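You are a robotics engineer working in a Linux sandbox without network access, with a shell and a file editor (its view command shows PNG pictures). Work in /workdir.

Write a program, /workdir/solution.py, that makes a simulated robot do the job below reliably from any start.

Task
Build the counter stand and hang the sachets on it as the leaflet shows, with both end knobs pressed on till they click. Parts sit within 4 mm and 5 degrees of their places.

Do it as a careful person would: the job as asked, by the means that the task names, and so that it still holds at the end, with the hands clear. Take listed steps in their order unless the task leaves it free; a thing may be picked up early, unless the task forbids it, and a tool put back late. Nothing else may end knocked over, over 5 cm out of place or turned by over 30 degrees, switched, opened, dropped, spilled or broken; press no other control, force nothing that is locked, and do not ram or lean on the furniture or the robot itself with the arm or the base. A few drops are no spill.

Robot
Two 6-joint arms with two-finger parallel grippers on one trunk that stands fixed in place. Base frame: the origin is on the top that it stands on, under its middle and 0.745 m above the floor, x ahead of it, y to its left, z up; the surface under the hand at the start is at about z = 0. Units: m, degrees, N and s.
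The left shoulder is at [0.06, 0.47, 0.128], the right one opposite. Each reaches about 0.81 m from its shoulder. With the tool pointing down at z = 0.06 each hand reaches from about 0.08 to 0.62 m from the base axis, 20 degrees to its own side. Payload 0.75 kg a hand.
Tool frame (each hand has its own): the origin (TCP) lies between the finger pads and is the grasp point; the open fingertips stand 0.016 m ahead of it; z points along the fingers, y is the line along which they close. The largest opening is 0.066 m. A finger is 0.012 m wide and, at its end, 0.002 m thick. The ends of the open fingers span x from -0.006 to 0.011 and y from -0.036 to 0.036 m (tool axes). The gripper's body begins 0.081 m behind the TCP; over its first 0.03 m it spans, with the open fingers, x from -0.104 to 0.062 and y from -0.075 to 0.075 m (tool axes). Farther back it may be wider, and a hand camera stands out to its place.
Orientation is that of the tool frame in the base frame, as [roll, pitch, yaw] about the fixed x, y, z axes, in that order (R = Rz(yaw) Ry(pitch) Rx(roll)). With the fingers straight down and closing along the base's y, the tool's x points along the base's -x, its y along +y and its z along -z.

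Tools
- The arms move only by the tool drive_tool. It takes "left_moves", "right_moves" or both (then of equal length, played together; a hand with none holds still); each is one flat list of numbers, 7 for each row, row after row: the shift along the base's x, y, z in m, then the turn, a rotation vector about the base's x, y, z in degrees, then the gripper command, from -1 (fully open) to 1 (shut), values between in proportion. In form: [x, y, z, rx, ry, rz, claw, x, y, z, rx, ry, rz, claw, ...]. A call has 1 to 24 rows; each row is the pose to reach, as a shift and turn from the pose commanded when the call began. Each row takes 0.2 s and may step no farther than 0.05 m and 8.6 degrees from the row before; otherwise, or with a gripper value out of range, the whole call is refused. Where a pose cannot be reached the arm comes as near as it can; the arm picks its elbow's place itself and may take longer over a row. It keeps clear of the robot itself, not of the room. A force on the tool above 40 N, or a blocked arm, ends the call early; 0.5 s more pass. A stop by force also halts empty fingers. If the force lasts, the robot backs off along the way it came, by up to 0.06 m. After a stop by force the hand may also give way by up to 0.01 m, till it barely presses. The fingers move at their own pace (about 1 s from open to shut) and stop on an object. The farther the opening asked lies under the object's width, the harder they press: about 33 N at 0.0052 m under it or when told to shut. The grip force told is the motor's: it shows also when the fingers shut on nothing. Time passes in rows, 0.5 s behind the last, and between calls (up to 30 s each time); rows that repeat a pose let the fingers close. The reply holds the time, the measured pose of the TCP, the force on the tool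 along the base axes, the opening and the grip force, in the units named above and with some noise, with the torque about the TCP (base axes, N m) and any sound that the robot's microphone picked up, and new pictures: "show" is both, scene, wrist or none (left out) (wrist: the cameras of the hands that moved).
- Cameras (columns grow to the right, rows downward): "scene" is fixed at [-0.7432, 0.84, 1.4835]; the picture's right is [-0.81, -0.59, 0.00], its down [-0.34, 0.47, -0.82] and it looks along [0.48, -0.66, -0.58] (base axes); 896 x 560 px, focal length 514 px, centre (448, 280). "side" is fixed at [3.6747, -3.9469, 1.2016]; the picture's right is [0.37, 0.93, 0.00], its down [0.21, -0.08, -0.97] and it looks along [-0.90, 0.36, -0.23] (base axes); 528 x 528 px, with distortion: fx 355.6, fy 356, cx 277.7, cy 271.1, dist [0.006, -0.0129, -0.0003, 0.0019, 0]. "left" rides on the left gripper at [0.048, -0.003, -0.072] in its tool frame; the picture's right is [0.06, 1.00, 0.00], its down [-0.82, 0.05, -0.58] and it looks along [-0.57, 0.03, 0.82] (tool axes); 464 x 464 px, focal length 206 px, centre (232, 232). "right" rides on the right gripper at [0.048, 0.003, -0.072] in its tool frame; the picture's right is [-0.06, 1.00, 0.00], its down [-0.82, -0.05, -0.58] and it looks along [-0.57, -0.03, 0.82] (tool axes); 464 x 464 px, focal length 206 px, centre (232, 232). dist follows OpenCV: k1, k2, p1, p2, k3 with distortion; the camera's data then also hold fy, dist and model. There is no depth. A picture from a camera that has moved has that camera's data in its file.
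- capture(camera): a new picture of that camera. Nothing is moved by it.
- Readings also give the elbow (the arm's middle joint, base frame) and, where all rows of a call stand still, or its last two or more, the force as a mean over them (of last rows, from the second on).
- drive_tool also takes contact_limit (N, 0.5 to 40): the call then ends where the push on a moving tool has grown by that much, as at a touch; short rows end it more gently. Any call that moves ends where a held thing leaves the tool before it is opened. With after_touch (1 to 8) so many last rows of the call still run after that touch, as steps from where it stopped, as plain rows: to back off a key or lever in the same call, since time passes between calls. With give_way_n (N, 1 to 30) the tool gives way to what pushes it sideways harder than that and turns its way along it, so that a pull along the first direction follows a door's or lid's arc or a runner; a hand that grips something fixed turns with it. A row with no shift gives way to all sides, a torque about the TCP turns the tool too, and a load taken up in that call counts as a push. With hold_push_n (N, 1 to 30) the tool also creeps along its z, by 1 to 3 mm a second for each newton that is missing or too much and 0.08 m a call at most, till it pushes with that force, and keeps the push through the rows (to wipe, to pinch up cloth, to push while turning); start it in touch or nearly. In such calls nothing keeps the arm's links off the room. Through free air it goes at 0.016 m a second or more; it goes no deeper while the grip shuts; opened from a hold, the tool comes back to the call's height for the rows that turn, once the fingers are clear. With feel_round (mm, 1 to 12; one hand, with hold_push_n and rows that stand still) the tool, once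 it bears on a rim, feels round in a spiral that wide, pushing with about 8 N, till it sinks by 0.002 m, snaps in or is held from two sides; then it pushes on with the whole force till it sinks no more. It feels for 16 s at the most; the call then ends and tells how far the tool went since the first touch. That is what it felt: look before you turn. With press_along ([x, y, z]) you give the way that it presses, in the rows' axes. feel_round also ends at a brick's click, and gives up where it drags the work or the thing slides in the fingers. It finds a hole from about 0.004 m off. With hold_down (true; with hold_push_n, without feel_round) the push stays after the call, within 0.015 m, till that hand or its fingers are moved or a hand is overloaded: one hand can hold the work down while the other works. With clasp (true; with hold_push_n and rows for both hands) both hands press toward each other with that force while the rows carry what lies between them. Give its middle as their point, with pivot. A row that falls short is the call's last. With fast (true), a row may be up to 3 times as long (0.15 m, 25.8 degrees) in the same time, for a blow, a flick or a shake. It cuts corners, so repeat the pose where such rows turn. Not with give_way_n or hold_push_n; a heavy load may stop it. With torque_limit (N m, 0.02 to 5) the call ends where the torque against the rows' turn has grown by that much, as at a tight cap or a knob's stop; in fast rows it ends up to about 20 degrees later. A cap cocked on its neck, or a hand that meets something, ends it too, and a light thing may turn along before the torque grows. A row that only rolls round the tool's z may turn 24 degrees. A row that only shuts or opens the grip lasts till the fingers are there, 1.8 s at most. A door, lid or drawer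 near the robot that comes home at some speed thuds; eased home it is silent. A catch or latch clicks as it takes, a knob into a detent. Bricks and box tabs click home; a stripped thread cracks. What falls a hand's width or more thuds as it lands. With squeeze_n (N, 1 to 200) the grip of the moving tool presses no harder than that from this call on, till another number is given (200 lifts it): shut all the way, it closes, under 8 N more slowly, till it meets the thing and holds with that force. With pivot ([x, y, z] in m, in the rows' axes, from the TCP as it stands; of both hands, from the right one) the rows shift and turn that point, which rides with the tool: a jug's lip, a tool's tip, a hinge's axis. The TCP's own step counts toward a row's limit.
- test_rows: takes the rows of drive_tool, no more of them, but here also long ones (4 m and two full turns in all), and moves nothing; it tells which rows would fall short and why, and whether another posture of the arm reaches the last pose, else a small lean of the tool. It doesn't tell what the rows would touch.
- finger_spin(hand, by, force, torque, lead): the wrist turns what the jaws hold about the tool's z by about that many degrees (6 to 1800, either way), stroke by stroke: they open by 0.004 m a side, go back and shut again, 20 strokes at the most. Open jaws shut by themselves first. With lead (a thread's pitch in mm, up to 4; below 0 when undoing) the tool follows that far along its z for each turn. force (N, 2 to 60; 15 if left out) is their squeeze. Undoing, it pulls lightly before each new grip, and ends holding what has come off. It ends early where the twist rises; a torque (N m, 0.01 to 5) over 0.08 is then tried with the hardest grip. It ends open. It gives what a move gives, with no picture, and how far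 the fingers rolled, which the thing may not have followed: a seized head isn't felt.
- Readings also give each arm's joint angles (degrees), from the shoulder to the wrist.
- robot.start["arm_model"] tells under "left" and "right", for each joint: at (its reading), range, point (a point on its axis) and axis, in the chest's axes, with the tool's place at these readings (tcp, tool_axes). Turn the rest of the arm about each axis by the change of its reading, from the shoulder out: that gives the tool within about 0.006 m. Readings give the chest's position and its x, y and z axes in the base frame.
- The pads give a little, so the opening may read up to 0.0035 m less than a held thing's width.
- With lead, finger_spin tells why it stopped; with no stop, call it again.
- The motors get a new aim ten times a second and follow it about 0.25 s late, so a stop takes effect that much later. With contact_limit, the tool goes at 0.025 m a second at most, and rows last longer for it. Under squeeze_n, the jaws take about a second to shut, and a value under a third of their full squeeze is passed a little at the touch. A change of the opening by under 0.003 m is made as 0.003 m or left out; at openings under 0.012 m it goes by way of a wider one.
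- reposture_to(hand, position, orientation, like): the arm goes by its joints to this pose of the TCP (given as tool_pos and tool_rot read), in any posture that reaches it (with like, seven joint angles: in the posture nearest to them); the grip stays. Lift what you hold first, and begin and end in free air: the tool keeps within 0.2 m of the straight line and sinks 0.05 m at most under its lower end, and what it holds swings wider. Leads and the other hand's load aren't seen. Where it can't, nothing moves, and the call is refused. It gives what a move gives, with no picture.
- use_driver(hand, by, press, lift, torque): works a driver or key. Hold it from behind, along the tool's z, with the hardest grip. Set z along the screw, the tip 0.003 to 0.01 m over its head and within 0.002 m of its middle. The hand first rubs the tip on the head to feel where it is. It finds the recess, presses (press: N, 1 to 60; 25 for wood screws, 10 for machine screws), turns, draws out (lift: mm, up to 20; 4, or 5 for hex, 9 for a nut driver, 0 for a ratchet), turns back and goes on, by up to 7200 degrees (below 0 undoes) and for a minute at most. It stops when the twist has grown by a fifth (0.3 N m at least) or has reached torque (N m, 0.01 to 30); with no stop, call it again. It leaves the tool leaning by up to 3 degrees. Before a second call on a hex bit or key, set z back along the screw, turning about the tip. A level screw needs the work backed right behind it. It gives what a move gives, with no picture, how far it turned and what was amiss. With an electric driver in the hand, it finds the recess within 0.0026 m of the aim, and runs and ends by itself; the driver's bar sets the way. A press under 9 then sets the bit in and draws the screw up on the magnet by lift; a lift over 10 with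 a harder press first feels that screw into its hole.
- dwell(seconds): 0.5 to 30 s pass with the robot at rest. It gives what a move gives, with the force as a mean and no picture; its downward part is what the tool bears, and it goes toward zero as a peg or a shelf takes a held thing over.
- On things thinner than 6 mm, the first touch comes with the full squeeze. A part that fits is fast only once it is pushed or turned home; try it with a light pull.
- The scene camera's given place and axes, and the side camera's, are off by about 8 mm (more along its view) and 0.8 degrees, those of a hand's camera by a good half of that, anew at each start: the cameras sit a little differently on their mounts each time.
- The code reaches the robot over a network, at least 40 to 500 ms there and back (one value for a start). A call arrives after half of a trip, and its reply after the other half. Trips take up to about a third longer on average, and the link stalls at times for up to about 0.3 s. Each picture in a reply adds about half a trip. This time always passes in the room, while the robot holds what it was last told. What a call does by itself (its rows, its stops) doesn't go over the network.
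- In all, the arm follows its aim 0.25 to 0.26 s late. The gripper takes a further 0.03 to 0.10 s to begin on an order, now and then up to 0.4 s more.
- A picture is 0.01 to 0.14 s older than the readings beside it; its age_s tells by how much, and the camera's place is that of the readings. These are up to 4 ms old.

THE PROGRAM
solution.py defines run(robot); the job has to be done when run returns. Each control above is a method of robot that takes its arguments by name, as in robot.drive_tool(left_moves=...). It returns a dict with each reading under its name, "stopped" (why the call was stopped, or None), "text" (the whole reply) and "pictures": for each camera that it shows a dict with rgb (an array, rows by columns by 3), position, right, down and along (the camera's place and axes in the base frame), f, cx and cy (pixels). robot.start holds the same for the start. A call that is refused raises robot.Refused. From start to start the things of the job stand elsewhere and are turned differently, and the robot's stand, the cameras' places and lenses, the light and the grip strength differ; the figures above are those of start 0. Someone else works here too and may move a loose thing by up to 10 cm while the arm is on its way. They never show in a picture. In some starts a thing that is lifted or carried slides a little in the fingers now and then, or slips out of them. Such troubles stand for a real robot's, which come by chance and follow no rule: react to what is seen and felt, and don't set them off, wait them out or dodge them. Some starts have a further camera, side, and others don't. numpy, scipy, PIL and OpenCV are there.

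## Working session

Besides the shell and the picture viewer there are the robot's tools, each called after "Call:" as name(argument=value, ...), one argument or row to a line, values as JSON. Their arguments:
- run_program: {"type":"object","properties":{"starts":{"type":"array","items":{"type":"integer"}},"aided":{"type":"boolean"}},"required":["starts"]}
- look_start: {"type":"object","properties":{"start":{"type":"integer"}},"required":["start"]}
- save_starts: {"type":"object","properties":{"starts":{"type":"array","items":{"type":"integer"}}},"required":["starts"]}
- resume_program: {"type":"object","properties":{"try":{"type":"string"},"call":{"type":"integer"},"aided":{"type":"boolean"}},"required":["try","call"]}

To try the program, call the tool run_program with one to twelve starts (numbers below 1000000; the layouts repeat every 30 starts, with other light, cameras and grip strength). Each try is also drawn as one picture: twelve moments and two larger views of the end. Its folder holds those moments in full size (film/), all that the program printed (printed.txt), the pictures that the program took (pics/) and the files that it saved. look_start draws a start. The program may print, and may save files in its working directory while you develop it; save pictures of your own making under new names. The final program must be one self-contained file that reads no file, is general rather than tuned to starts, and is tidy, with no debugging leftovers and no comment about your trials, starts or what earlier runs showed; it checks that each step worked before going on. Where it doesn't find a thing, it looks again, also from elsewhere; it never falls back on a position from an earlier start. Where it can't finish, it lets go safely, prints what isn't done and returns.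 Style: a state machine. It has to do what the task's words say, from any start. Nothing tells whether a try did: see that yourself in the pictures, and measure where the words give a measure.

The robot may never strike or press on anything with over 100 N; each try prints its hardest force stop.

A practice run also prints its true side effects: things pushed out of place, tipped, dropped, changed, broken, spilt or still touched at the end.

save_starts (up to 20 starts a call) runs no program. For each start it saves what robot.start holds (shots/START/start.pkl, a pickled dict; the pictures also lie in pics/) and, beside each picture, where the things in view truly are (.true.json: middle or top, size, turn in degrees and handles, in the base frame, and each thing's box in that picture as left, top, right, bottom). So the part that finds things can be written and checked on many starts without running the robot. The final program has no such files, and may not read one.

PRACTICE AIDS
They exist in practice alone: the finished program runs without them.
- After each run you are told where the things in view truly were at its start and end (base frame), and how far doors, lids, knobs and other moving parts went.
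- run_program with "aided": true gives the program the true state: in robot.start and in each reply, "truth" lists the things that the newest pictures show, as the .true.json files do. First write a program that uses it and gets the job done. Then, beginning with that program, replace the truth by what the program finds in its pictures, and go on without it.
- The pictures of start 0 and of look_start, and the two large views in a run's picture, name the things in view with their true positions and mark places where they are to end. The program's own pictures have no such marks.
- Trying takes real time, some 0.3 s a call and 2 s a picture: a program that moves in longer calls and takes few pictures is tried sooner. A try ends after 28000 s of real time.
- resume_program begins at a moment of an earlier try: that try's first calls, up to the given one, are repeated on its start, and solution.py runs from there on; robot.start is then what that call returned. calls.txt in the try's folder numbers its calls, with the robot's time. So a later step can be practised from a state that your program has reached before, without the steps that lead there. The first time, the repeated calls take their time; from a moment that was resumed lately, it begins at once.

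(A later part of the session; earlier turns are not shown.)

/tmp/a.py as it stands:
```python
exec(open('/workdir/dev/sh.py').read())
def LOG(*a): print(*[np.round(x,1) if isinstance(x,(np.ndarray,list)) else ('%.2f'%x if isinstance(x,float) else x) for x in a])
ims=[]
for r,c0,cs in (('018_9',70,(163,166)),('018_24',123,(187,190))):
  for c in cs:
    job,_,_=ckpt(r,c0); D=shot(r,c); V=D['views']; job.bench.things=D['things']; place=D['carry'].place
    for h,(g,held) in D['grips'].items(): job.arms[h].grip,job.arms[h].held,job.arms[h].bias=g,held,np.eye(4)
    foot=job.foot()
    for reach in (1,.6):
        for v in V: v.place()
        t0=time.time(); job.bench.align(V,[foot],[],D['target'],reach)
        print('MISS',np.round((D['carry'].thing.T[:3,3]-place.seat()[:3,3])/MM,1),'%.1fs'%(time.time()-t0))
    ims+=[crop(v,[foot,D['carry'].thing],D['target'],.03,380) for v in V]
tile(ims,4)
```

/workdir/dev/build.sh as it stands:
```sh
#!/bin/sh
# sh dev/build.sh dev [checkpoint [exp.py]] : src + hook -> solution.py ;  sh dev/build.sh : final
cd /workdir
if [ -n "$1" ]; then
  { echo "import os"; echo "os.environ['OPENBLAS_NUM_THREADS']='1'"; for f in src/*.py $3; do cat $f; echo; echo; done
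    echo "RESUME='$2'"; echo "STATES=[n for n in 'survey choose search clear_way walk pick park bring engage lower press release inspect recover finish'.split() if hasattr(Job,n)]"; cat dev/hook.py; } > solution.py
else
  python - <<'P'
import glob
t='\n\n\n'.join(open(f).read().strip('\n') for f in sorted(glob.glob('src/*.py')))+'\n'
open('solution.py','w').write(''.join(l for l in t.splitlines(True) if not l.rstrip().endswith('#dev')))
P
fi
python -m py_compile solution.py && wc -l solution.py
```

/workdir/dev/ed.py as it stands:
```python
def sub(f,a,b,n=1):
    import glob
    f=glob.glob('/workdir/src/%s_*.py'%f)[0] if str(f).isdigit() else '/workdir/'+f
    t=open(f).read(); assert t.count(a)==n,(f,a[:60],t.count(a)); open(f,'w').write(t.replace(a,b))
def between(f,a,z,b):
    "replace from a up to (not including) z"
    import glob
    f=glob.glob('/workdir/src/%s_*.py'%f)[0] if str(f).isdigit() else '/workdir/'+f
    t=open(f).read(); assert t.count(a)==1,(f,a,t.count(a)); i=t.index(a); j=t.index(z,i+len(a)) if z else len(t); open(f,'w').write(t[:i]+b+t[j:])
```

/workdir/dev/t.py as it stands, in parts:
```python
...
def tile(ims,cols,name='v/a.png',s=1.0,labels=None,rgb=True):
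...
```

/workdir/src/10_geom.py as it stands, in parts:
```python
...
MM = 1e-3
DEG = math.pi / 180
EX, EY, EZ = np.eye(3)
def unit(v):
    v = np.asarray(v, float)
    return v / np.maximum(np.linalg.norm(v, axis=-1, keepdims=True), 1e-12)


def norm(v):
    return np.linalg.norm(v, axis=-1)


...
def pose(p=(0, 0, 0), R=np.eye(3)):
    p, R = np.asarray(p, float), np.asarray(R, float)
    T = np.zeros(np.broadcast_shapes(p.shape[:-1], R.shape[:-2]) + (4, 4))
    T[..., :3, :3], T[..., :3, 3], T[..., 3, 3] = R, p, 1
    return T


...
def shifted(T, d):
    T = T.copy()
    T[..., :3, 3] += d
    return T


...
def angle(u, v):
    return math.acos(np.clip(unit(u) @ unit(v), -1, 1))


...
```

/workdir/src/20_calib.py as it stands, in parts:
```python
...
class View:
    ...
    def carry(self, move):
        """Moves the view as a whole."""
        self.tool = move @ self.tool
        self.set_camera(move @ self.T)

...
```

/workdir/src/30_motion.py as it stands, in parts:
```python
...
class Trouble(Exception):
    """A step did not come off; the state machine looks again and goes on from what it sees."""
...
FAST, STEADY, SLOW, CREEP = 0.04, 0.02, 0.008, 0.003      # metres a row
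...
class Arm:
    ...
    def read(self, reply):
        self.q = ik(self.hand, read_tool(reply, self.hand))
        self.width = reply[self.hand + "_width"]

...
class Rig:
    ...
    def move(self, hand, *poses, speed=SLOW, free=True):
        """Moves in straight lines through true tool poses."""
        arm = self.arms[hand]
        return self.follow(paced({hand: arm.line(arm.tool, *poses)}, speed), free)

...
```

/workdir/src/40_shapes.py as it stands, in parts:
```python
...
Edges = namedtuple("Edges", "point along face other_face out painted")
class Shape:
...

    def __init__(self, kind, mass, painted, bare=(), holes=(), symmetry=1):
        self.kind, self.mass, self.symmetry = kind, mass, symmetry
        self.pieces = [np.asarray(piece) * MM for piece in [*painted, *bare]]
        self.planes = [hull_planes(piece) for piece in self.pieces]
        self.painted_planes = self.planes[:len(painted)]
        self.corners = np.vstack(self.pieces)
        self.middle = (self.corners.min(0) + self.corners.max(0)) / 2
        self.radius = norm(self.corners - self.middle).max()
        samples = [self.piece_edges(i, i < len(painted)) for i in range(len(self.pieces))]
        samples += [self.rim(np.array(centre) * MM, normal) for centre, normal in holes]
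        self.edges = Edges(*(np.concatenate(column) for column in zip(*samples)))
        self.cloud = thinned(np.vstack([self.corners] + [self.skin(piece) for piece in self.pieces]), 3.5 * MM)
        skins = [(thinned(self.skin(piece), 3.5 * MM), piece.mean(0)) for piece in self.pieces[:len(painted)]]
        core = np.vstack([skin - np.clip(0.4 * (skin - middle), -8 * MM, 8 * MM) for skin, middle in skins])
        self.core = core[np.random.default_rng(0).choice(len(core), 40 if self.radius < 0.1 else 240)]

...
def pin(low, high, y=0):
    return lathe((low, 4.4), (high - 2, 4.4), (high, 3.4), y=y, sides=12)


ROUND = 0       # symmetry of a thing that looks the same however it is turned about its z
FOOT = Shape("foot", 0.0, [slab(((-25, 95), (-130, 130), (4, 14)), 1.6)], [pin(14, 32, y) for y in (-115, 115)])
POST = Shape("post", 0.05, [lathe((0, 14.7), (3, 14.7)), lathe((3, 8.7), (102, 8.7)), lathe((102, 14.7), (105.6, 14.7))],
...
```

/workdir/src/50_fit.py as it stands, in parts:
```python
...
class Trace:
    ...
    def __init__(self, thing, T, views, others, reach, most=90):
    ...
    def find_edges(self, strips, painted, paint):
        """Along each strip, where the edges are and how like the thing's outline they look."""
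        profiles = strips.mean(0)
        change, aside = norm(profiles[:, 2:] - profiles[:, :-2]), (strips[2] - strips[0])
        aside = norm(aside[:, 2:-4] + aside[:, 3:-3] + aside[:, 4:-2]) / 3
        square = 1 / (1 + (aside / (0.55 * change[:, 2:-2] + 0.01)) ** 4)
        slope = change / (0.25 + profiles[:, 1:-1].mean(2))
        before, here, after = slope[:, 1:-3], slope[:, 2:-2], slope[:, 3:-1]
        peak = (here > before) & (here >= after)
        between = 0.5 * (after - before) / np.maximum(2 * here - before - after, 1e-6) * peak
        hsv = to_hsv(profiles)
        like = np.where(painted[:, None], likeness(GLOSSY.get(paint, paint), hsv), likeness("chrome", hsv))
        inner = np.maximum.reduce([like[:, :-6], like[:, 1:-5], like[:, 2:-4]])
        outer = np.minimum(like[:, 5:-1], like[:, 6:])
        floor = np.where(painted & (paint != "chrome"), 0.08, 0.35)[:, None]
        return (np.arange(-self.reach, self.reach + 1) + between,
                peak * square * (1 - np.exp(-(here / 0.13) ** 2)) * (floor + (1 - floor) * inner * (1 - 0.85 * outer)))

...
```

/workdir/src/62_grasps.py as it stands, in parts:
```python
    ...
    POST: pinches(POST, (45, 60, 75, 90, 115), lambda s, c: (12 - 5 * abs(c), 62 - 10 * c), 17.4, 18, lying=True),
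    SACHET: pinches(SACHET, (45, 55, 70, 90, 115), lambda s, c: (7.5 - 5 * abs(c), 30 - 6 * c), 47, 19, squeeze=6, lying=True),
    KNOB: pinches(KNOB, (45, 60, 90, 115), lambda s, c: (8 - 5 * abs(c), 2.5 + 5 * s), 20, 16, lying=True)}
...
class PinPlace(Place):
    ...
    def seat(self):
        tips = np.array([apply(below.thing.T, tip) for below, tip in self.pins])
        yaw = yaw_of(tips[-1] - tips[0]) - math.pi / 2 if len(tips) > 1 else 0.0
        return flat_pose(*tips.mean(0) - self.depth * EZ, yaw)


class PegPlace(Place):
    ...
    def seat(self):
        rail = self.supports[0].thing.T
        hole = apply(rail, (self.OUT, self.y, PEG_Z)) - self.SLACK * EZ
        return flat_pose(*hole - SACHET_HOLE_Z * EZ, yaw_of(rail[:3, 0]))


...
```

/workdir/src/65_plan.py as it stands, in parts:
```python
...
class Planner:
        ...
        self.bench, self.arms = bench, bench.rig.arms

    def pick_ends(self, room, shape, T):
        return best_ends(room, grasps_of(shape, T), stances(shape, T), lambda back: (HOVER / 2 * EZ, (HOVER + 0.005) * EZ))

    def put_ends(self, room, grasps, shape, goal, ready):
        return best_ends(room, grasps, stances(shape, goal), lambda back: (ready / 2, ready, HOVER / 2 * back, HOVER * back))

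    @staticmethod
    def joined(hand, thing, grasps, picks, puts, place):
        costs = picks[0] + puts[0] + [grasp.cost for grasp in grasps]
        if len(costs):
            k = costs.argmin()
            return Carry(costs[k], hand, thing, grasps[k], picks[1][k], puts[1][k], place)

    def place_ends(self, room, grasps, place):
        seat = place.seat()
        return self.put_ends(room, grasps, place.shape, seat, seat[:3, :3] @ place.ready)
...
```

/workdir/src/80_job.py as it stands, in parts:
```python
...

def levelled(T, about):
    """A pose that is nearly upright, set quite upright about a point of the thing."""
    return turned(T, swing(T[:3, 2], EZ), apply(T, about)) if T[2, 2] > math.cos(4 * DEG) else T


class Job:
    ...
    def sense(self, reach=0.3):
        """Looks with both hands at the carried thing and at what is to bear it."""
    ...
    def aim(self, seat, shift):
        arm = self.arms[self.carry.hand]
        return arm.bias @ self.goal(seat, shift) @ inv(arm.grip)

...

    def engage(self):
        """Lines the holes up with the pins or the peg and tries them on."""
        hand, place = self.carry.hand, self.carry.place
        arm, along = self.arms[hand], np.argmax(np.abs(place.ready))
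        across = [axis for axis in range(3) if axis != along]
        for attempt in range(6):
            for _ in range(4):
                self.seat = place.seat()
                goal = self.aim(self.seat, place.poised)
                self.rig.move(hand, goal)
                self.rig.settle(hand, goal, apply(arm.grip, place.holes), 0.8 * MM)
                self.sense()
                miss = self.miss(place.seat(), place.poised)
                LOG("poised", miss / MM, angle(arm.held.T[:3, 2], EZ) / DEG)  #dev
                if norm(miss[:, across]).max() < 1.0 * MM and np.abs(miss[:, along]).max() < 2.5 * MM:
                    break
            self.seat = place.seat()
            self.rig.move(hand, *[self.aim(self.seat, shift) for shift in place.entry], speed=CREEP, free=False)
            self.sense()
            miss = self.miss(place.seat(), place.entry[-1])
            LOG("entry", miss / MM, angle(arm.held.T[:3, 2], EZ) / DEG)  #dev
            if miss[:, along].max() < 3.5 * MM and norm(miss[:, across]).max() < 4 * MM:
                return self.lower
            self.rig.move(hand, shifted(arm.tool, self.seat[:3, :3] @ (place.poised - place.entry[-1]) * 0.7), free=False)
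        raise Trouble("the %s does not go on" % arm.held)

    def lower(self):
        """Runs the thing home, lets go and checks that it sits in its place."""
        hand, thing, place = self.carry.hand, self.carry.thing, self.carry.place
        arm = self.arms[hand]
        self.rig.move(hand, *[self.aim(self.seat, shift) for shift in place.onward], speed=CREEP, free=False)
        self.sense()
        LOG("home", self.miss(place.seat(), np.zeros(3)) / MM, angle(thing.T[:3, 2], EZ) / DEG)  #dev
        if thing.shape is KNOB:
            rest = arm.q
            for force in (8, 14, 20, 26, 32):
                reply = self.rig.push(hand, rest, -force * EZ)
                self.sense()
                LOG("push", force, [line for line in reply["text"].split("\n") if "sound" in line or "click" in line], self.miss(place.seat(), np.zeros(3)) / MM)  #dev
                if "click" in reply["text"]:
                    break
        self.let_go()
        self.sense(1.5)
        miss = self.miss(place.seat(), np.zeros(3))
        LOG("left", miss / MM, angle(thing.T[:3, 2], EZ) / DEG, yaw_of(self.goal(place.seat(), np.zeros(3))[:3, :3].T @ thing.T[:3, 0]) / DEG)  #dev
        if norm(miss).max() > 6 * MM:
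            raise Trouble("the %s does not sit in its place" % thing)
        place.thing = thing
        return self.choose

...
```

View /workdir/v/a.png

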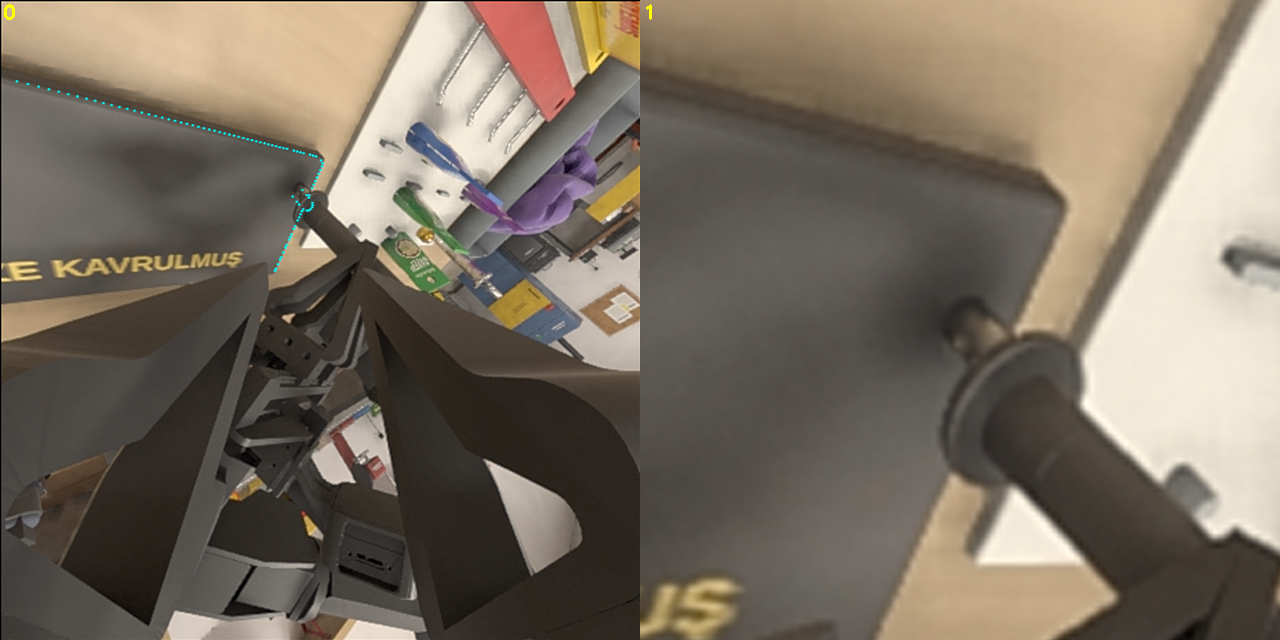

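```bash
cd /workdir; python - <<'E'
exec(open('dev/ed.py').read())
sub(40,"def __init__(self, kind, mass, painted, bare=(), holes=(), symmetry=1):","def __init__(self, kind, mass, painted, bare=(), holes=(), creases=(), symmetry=1):")
sub(40,'''        self.edges = Edges(*(np.concatenate''','''        samples += [self.crease(np.array(a) * MM, np.array(b) * MM) for a, b in zip(creases, creases[1:] + creases[:1])]
        self.edges = Edges(*(np.concatenate''')
sub(40,'''    @staticmethod
    def skin(piece):''','''    def crease(self, a, b):
        """Where a top meets a side that can be seen; the top lies to the left of the way from a to b."""
        points = np.linspace(a, b, round(norm(b - a) / self.SPACING))
        side = np.tile(np.cross(unit(b - a), EZ), (len(points), 1))
        return [points, np.cross(EZ, side), side, 0 * side, side - EZ, np.ones(len(points), bool)]

    @staticmethod
    def skin(piece):''')
sub(40,"[pin(14, 32, y) for y in (-115, 115)])","[pin(14, 32, y) for y in (-115, 115)],\n             creases=((-24.3, -129.3, 13.3), (94.3, -129.3, 13.3), (94.3, 129.3, 13.3), (-24.3, 129.3, 13.3)))")
sub(50,'''floor = np.where(painted & (paint != "chrome"), 0.08, 0.35)''','''floor = np.where(painted & (paint not in ("chrome", "grey")), 0.08, 0.35)''')
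sub(62,"30 - 6 * c), 47, 19, squeeze=6","30 - 6 * c), 44, 22, squeeze=6")
between(80,"    def engage(self):","    def lower(self):",'''    def engage(self):
        """Lines the holes up with the pins or the peg and tries them on, a little aside if they bear on the tips."""
        hand, place = self.carry.hand, self.carry.place
        arm, along = self.arms[hand], np.argmax(np.abs(place.ready))
        across = [axis for axis in range(3) if axis != along]
        for attempt, step in enumerate(TRIALS):
            aside = np.insert(step, along, 0)
            for _ in range(4 if attempt < 2 else 2):
                self.seat = place.seat()
                self.rig.move(hand, self.aim(self.seat, place.poised + aside))
                self.sense()
                miss = self.miss(place.seat(), place.poised + aside)
                LOG("poised", miss / MM, angle(arm.held.T[:3, 2], EZ) / DEG)  #dev
                if norm(miss[:, across]).max() < 1.0 * MM and np.abs(miss[:, along]).max() < 2.5 * MM:
                    break
            self.seat = place.seat() @ pose(aside)
            self.rig.move(hand, *[self.aim(self.seat, shift) for shift in place.entry], speed=CREEP, free=False)
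            self.sense()
            miss = self.miss(place.seat(), place.entry[-1])
            LOG("entry", miss / MM, angle(arm.held.T[:3, 2], EZ) / DEG)  #dev
            if miss[:, along].max() < 3.5 * MM and norm(miss[:, across]).max() < 5 * MM:
                return self.lower
            self.rig.move(hand, shifted(arm.tool, self.seat[:3, :3] @ (place.poised - place.entry[-1]) * 0.5), free=False)
        raise Trouble("the %s does not go on" % arm.held)

''')
sub(80,'''

def levelled(T''','''
TRIALS = [radius * MM * np.array([math.cos(2.4 * k), math.sin(2.4 * k)])       # how far aside each trial on a pin is made
          for k, radius in enumerate((0, 0, 1.5, 1.5, 1.8, 2, 2.3, 2.5, 2.8, 3))]


def levelled(T''')
sub(80,"swung\nTRIALS","swung\nTRIALS")
E
python /tmp/a.py | grep "MISS\|stand 0" | cut -c1-150;  sh dev/build.sh dev
cat > dev/lg.sh <<'E'
#!/bin/sh
# sh dev/lg.sh RUN S [from call] : short log
awk -v f=${3:-0} '$1>=f || $1+0==0 && f==0' /workdir/runs/$1_start$2/log.txt | grep -v "find\| sight\|== choose\|== clear\|  saw\|fused\|  aligned\|== bring\|== engage\|== lower\|== park\|== walk" | cut -c1-${4:-170} | awk '{ if ($3=="poised"||$3=="entry"||$3=="home"||$3=="left"||$3=="grip") {c=$1; $1="";$2=""; printf "%s%s;", ($3=="poised"?"":" "c), $0} else printf "\n%s", $0 } END {print ""}' | sed 's/  */ /g; s/poised/p/g'
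E
```

```text
  saw l stand 0.74 47 [ 1.1 -6.1 -0.7]
  saw r stand 0.70 81 [ 1.9 -2.7 -0.4]
MISS [ 2.9  2.  19.9] 0.1s
  saw l stand 0.77 47 [-0.2 -2.7 -0.8]
  saw r stand 0.72 80 [ 0.8  0.6 -0.3]
MISS [ 2.8  2.2 19.9] 0.1s
  saw l stand 0.69 44 [ 1.2 -6.  -0.7]
  saw r stand 0.71 80 [ 1.9 -2.8 -0.4]
MISS [ 2.3  1.7 19.2] 0.1s
  saw l stand 0.75 44 [-0.  -2.4 -0.8]
  saw r stand 0.73 80 [ 0.8  0.5 -0.3]
MISS [ 2.4  1.7 19.1] 0.1s
  saw r stand 0.00 0 [0. 0. 0.]
  saw l stand 0.61 61 [ 0.2 -0.   0.1]
MISS [-2.9  2.5 22.6] 0.0s
  saw r stand 0.00 0 [0.3 0.8 0.2]
  saw l stand 0.63 60 [-0.2 -0.7 -0.3]
MISS [-2.9  2.4 22.9] 0.0s
  saw r stand 0.00 0 [0. 0. 0.]
  saw l stand 0.61 56 [0.2 0.1 0. ]
MISS [-2.4  3.  18. ] 0.0s
  saw r stand 0.00 0 [0.1 0.9 0.1]
  saw l stand 0.62 57 [-0.1 -0.7 -0.2]
MISS [-2.3  3.1 18.1] 0.0s
2419 solution.pyTraceback (most recent call last):
  File "<stdin>", line 51, in <module>
  File "<string>", line 4, in sub
AssertionError: ('/workdir/src/80_job.py', 'swung\nTRIALS', 0)
```

Call:
run_program(
  starts=[1,9,24],
)

```text
start 1: the program ran to its end; ended at 431 s after 233 calls; force stops 0; side effects: cs chickpea1 is still touched; picture: runs/019_start1/film.png
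truly, at the start (base frame, m): stand foot middle [0.32, -0.019, 0.016], turned 23.0 degrees; post middle [0.251, 0.177, 0.076], turned 127.0 degrees; post middle [0.287, -0.179, 0.076], turned 162.0 degrees; peg rail middle [0.421, 0.3, 0.015], turned -90.0 degrees; hazelnut sachet middle [0.331, 0.264, 0.053], turned -90.0 degrees; pistachio sachet middle [0.166, -0.205, 0.009], turned -31.0 degrees; chickpea sachet middle [0.299, 0.429, 0.053], turned 81.0 degrees; raisin sachet middle [0.331, -0.418, 0.053], turned -90.0 degrees; post middle [0.243, 0.241, 0.076], turned 175.0 degrees; post middle [0.285, -0.385, 0.076], turned 98.0 degrees; peg rail middle [0.405, -0.282, 0.015], turned -92.0 degrees; raisin sachet middle [0.331, 0.336, 0.053], turned -90.0 degrees; chickpea sachet middle [0.331, -0.346, 0.053], turned -90.0 degrees; pistachio sachet middle [0.235, -0.388, 0.053], turned -121.0 degrees; hazelnut sachet middle [0.299, 0.199, 0.053], turned -98.0 degrees; header sign middle [0.488, -0.31, 0.039], turned -90.0 degrees
truly, at the end (base frame, m): stand foot middle [0.237, -0.004, 0.016], turned -87.0 degrees; post middle [0.266, 0.112, 0.082], turned 128.0 degrees; post middle [0.277, -0.117, 0.082], turned 173.0 degrees; peg rail middle [0.248, -0.003, 0.126], turned -87.0 degrees; hazelnut sachet middle [0.332, 0.266, 0.053], turned -90.0 degrees; pistachio sachet middle [0.24, 0.028, 0.09], turned 90.0 degrees; chickpea sachet middle [0.301, 0.431, 0.053], turned 81.0 degrees; raisin sachet middle [0.331, -0.418, 0.053], turned -90.0 degrees; post middle [0.244, 0.244, 0.076], turned 175.0 degrees; post middle [0.285, -0.385, 0.076], turned 98.0 degrees; peg rail middle [0.405, -0.282, 0.015], turned -92.0 degrees; raisin sachet middle [0.332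, 0.338, 0.053], turned -90.0 degrees; chickpea sachet middle [0.33, -0.346, 0.102], turned -95.0 degrees; pistachio sachet middle [0.235, -0.388, 0.053], turned -121.0 degrees; hazelnut sachet middle [0.3, 0.201, 0.053], turned -98.0 degrees; header sign middle [0.488, -0.31, 0.039], turned -90.0 degrees
54 Trouble: the move was stopped: stopped in row 24 (left hand): the held thing left the tool; the commanded pose is now the measured one
233 Trouble: the blue sachet is not seen in the hand

start 9: the program ran to its end; ended at 439 s after 288 calls; force stops 0; side effects: cs hazelnut1 is still touched; picture: runs/019_start9/film.png
truly, at the start (base frame, m): stand foot middle [0.361, -0.057, 0.016], turned 176.0 degrees; post middle [0.232, 0.12, 0.076], turned -65.0 degrees; post middle [0.204, -0.219, 0.076], turned 90.0 degrees; peg rail middle [0.371, 0.25, 0.015], turned -90.0 degrees; hazelnut sachet middle [0.281, 0.214, 0.053], turned -90.0 degrees; pistachio sachet middle [0.23, -0.29, 0.053], turned 17.0 degrees; chickpea sachet middle [0.281, 0.358, 0.053], turned -90.0 degrees; raisin sachet middle [0.321, -0.474, 0.053], turned -101.0 degrees; post middle [0.23, 0.199, 0.076], turned -50.0 degrees; post middle [0.218, -0.336, 0.076], turned -87.0 degrees; peg rail middle [0.378, -0.347, 0.015], turned -87.0 degrees; raisin sachet middle [0.281, 0.286, 0.053], turned -90.0 degrees; chickpea sachet middle [0.258, -0.402, 0.053], turned -87.0 degrees; pistachio sachet middle [0.283, -0.244, 0.053], turned -87.0 degrees; hazelnut sachet middle [0.229, 0.39, 0.053], turned -176.0 degrees; header sign middle [0.446, -0.343, 0.039], turned -87.0 degrees
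truly, at the end (base frame, m): stand foot middle [0.255, -0.027, 0.016], turned -93.0 degrees; post middle [0.296, 0.086, 0.082], turned -69.0 degrees; post middle [0.285, -0.144, 0.082], turned 89.0 degrees; peg rail middle [0.268, -0.028, 0.126], turned -93.0 degrees; hazelnut sachet middle [0.279, 0.218, 0.053], turned -91.0 degrees; pistachio sachet middle [0.231, -0.289, 0.053], turned 17.0 degrees; chickpea sachet middle [0.281, 0.362, 0.053], turned -91.0 degrees; raisin sachet middle [0.321, -0.474, 0.053], turned -102.0 degrees; post middle [0.227, 0.205, 0.076], turned -51.0 degrees; post middle [0.218, -0.336, 0.076], turned -87.0 degrees; peg rail middle [0.379, -0.347, 0.015], turned -87.0 degrees; raisin sachet middle [0.28, 0.29, 0.053], turned -91.0 degrees; chickpea sachet middle [0.258, -0.059, 0.09], turned -95.0 degrees; pistachio sachet middle [0.257, 0.003, 0.09], turned -95.0 degrees; hazelnut sachet middle [0.232, 0.395, 0.104], turned -176.0 degrees; header sign middle [0.446, -0.343, 0.039], turned -87.0 degrees
288 Trouble: the orange sachet is not seen in the hand

start 24: the program ran to its end; ended at 288 s after 149 calls; force stops 0; side effects: none; picture: runs/019_start24/film.png
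truly, at the start (base frame, m): stand foot middle [0.417, -0.163, 0.016], turned -171.0 degrees; post middle [0.279, 0.084, 0.076], turned -73.0 degrees; post middle [0.16, -0.32, 0.015], turned 92.0 degrees; peg rail middle [0.415, 0.214, 0.015], turned -90.0 degrees; hazelnut sachet middle [0.326, 0.178, 0.053], turned -90.0 degrees; pistachio sachet middle [0.303, -0.378, 0.053], turned 82.0 degrees; chickpea sachet middle [0.318, 0.287, 0.053], turned -111.0 degrees; raisin sachet middle [0.331, -0.518, 0.053], turned -90.0 degrees; post middle [0.148, 0.153, 0.015], turned -88.0 degrees; post middle [0.256, -0.525, 0.076], turned 78.0 degrees; peg rail middle [0.42, -0.41, 0.015], turned -90.0 degrees; raisin sachet middle [0.248, 0.35, 0.053], turned -130.0 degrees; chickpea sachet middle [0.357, -0.339, 0.053], turned 85.0 degrees; pistachio sachet middle [0.244, -0.42, 0.053], turned 109.0 degrees; hazelnut sachet middle [0.326, 0.106, 0.053], turned -90.0 degrees; header sign middle [0.488, -0.41, 0.039], turned -90.0 degrees
truly, at the end (base frame, m): stand foot middle [0.253, -0.116, 0.016], turned -89.0 degrees; post middle [0.286, 0.0, 0.082], turned -74.0 degrees; post middle [0.29, -0.23, 0.082], turned -114.0 degrees; peg rail middle [0.39, 0.245, 0.015], turned -91.0 degrees; hazelnut sachet middle [0.326, 0.178, 0.053], turned -90.0 degrees; pistachio sachet middle [0.303, -0.378, 0.053], turned 82.0 degrees; chickpea sachet middle [0.318, 0.287, 0.053], turned -111.0 degrees; raisin sachet middle [0.331, -0.518, 0.053], turned -90.0 degrees; post middle [0.148, 0.153, 0.015], turned -88.0 degrees; post middle [0.256, -0.525, 0.076], turned 78.0 degrees; peg rail middle [0.42, -0.41, 0.015], turned -90.0 degrees; raisin sachet middle [0.248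, 0.35, 0.053], turned -130.0 degrees; chickpea sachet middle [0.357, -0.339, 0.053], turned 85.0 degrees; pistachio sachet middle [0.244, -0.42, 0.053], turned 109.0 degrees; hazelnut sachet middle [0.326, 0.106, 0.053], turned -90.0 degrees; header sign middle [0.488, -0.41, 0.039], turned -90.0 degrees
149 Trouble: the red rail is not where it was
```

```bash
cd /workdir; for s in 1 9 24; do echo "--- $s"; sh dev/lg.sh 019 $s; done
```

```text
--- 1

0 0 == survey 22 grip 9.80 9.00 [0.4 -0.2 0.4];
27 105 foot [328.8 97.4] -108.47 planned [332.0 95.6] -107.78
27 105 == pick right green sachet [128.0 -248.0] lean 70 cost 1.57 34 grip 41.70 44.00 [0.3 0.2 0.5];
42 144 parked at [129.1 -248.5 -0.9] 51 grip 9.80 9.00 [0.1 -0.9 0.3];
54 177 REPLY drive_tool stopped in row 24 (left hand): the held thing left the tool; the commanded pose is now the measured one
54 177 PRINT Trouble: the move was stopped: stopped in row 24 (left hand): the held thing left the tool; the commanded pose is now the measured one
57 180 foot [254.1 3.8] -168.02 planned [250.6 -15.4] -172.33 65 grip 9.80 9.00 [-0.5 0.1 0.6];
69 203 foot [275.9 -5.7] -177.88 planned [280.8 -0.7] -180.00
69 203 == pick left black post step 2, black post lean 0 cost 0.00 75 grip 9.00 9.00 [-0.1 0.1 -0.0]; p [1.1 0.1 0.2] 0.36; p [-0.7 1.8 -1.5] 0.33; p [0.6 2.1 -0.9] 0.22; p [1.1 1.4 0.1] 0.09; 99 entry [0.4 0.9 0.1] 0.28; 102 home [-0.0 0.3 0.6] 0.57; 106 left [0.1 1.2 0.2] 0.25 0.00;
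106 248 == pick right black post step 2, black post lean 0 cost 0.00 113 grip 8.70 9.00 [-0.8 0.1 -0.2]; p [-0.8 -2.2 -1.3] 0.63; p [1.0 0.8 1.5] 0.47; p [1.8 1.2 1.3] 0.69; p [0.7 -1.1 -0.7] 0.25; 138 entry [1.0 -2.0 -0.0] 0.61; 141 home [1.0 -1.8 0.1] 0.65; 145 left [0.4 -1.5 0.2] 0.49 0.00;
145 299 == pick left red rail step 3, red rail lean 0 cost 0.10 152 grip 29.40 30.00 [-0.5 -0.2 -0.1]; p [-0.6 -2.0 -1.4 -0.2 -2.0 -3.4] 0.48; p [-0.1 -1.3 0.0 -0.7 -1.3 -0.6] 0.17; p [-1.0 -0.6 -0.2 -0.4 -0.6 0.1] 0.14; p [-0.5 -0.5 -0.7 0.1 -0.5 -1.1] 0.12; 178 entry [0.2 -0.8 -2.2 0.2 -0.8 -4.6] 0.63; 181 home [0.4 -0.9 0.8 0.2 -0.9 1.1] 0.07; 185 left [1.4 -1.6 0.4 -0.3 -1.6 0.9] 0.52 0.44;
185 357 == pick right green sachet step 4, green sachet lean 0 cost 1.09 192 grip 2.20 3.00 [0.3 1.2 0.4]; p [-0.6 2.1 -0.2] 0.50; p [0.4 1.1 2.6] 0.46; p [-0.1 1.3 0.1] 0.46; p [0.6 0.1 -0.3] 0.27; 216 entry [-0.1 -0.1 0.2] 0.60; 219 home [-0.1 -0.5 2.5] 0.32; 223 left [-2.1 -0.5 0.7] 1.04 -0.47;
223 413 == pick right blue sachet step 4, blue sachet lean 0 cost 1.10 231 grip 1.70 3.00 [0.0 -0.1 -0.6];
233 430 PRINT Trouble: the blue sachet is not seen in the hand
233 430 END real 522.66 cpu 60.65
--- 9

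0 0 == survey 25 grip 9.60 9.00 [0.0 0.4 1.7];
30 99 foot [377.8 -141.5] 109.07 planned [376.7 -138.6] 108.89
30 99 == pick left black post [120.0 180.0] lean 0 cost 0.00 36 grip 8.60 9.00 [-0.1 -1.3 -0.3];
42 121 parked at [120.5 179.5 0.3] 51 grip 9.60 9.00 [-0.6 -0.3 -0.3];
58 158 foot [289.0 -22.0] 178.05 planned [283.3 -24.3] 180.00
58 158 == pick left black post step 2, black post lean 0 cost 0.00 64 grip 8.90 9.00 [-0.2 0.1 0.6]; p [0.1 0.5 -0.2] 0.22; 80 entry [0.4 -0.7 0.3] 0.42; 83 home [0.6 -1.5 1.1] 0.08; 87 left [0.7 -0.6 0.7] 0.39 -0.00;
87 196 == pick right black post step 2, black post lean 0 cost 0.00 94 grip 8.60 9.00 [0.8 0.8 0.8]; p [0.7 3.2 0.1] 1.29; p [-0.7 -0.4 0.7] 0.22; 113 entry [-0.3 -0.2 6.7] 1.15; p [-0.2 0.6 0.2] 0.31; 120 entry [0.1 0.9 6.8] 0.60; p [-0.6 1.6 -0.8] 0.08; p [-1.1 1.4 1.1] 0.09; 130 entry [-0.8 -0.7 7.1] 1.11; p [-0.4 0.3 0.7] 0.11; 137 entry [2.0 2.3 8.1] 0.56; p [-1.2 -1.2 -0.6] 1.38; p [-0.6 -1.1 0.3] 0.27; 147 entry [-2.9 -0.8 7.9] 1.31; p [1.0 -1.1 0.6] 0.38; p [0.4 0.2 1.2] 0.12; 157 entry [2.6 -1.0 8.0] 0.98; p [-1.6 -1.0 0.6] 0.16; p [0.1 -1.4 -0.2] 0.12; 167 entry [-0.6 0.6 -0.5] 0.28; 170 home [0.5 0.4 2.1] 0.99; 174 left [0.7 -1.4 1.3] 0.24 0.00;
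174 278 == pick left red rail step 3, red rail lean 15 cost 0.21 181 grip 29.50 30.00 [0.0 -0.4 0.7]; p [-0.6 -1.1 -1.3 0.0 -1.1 -3.4] 0.54; p [-0.3 -0.6 -1.3 0.2 -0.6 -1.5] 0.11; 201 entry [0.4 -0.3 0.2 0.9 -0.3 0.1] 0.03; 204 home [-1.7 0.5 0.4 -0.7 0.5 1.4] 0.29; 208 left [4.3 1.4 -0.3 0.2 1.3 0.8] 0.39 1.03;
208 326 == pick right green sachet step 4, green sachet lean 0 cost 1.06 218 grip 1.70 3.00 [-0.9 0.5 -0.2]; p [-0.1 -0.3 1.5] 0.31; p [0.5 0.6 -1.1] 0.41; p [-0.4 -0.1 -0.2] 0.15; 241 entry [0.9 0.4 0.2] 0.53; 244 home [2.1 -1.2 0.3] 0.21; 248 left [3.8 -0.5 0.0] 0.73 -0.61;
248 381 == pick right blue sachet step 4, blue sachet lean 0 cost 1.13 256 grip 1.90 3.00 [-0.1 0.0 0.5]; p [0.2 0.1 0.0] 0.19; 272 entry [-0.2 -0.3 0.7] 0.24; 275 home [1.8 -1.5 1.0] 0.48; 279 left [-0.3 -0.1 0.3] 0.91 -2.65;
279 424 == pick left orange sachet step 4, orange sachet lean 0 cost 1.16 286 grip 1.90 3.00 [0.5 -0.3 0.4];
288 439 PRINT Trouble: the orange sachet is not seen in the hand
288 439 END real 584.24 cpu 61.29
--- 24

0 0 == survey 22 grip 9.80 9.00 [0.0 -0.6 -0.3];
27 97 foot [417.0 -134.9] 129.74 planned [408.7 -124.6] 132.84 33 grip 9.80 9.00 [-0.6 0.3 -0.4];
37 113 foot [425.8 -137.5] 133.53 planned [429.1 -142.4] 136.05 46 grip 9.80 9.00 [-0.6 -0.4 0.3];
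50 133 foot [437.4 -141.1] 138.69 planned [439.3 -144.5] 140.26 57 grip 9.70 9.00 [0.2 -0.0 0.2];
63 164 foot [320.2 -88.9] -160.88 planned [316.2 -82.6] -158.90 69 grip 9.80 9.00 [-0.8 -0.5 -0.4];
74 184 foot [287.7 -115.5] -179.26 planned [281.2 -107.2] -180.00
74 184 == pick left black post step 2, black post lean 0 cost 0.01 83 grip 9.00 9.00 [0.1 -0.2 -0.7]; p [-0.1 0.4 -0.7] 0.16; 98 entry [-0.2 0.1 0.6] 0.06; 101 home [-0.5 0.7 1.3] 0.20; 105 left [-0.3 1.0 1.4] 0.21 0.00;
105 228 == pick right black post step 2, black post lean 75 cost 0.77 115 grip 16.70 17.40 [-0.1 2.1 1.5]; p [0.1 2.4 -1.4] 0.48; p [-1.1 1.9 1.6] 0.53; p [0.1 0.7 -0.2] 0.15; 138 entry [-0.3 -0.6 0.5] 0.78; 141 home [0.5 0.4 1.3] 0.47; 145 left [0.5 0.3 1.1] 0.14 -0.00;
145 280 == pick left red rail step 3, red rail lean 28 cost 0.50
149 288 PRINT Trouble: the red rail is not where it was
149 288 END real 350.58 cpu 56.00
```

```bash
cd /workdir; wc -l src/* dev/*; ls runs | tail -20
```

```text
   202 src/10_geom.py
   239 src/20_calib.py
   195 src/30_motion.py
   209 src/40_shapes.py
   227 src/50_fit.py
   287 src/55_detect.py
   122 src/60_room.py
   113 src/62_grasps.py
   216 src/65_plan.py
   198 src/70_bench.py
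   322 src/80_job.py
    14 dev/build.sh
     9 dev/cache.py
    50 dev/dry.py
    17 dev/e_fine.py
    13 dev/e_survey.py
     9 dev/ed.py
     7 dev/err.py
    79 dev/ex.py
    55 dev/fit.py
    17 dev/fr.py
    63 dev/hook.py
     3 dev/lg.sh
     4 dev/par.sh
    14 dev/rec.py
    66 dev/sfm.py
    29 dev/sh.py
    10 dev/t.py
   116 dev/u.py
    11 dev/why.py
  2916 total
011_start26
011_start27
011_start28
011_start29
011_start32
012_start1
012_start9
013_start14
013_start9
014_start1
014_start9
015_start1
016_start1
017_start1
018_start1
018_start24
018_start9
019_start1
019_start24
019_start9
```

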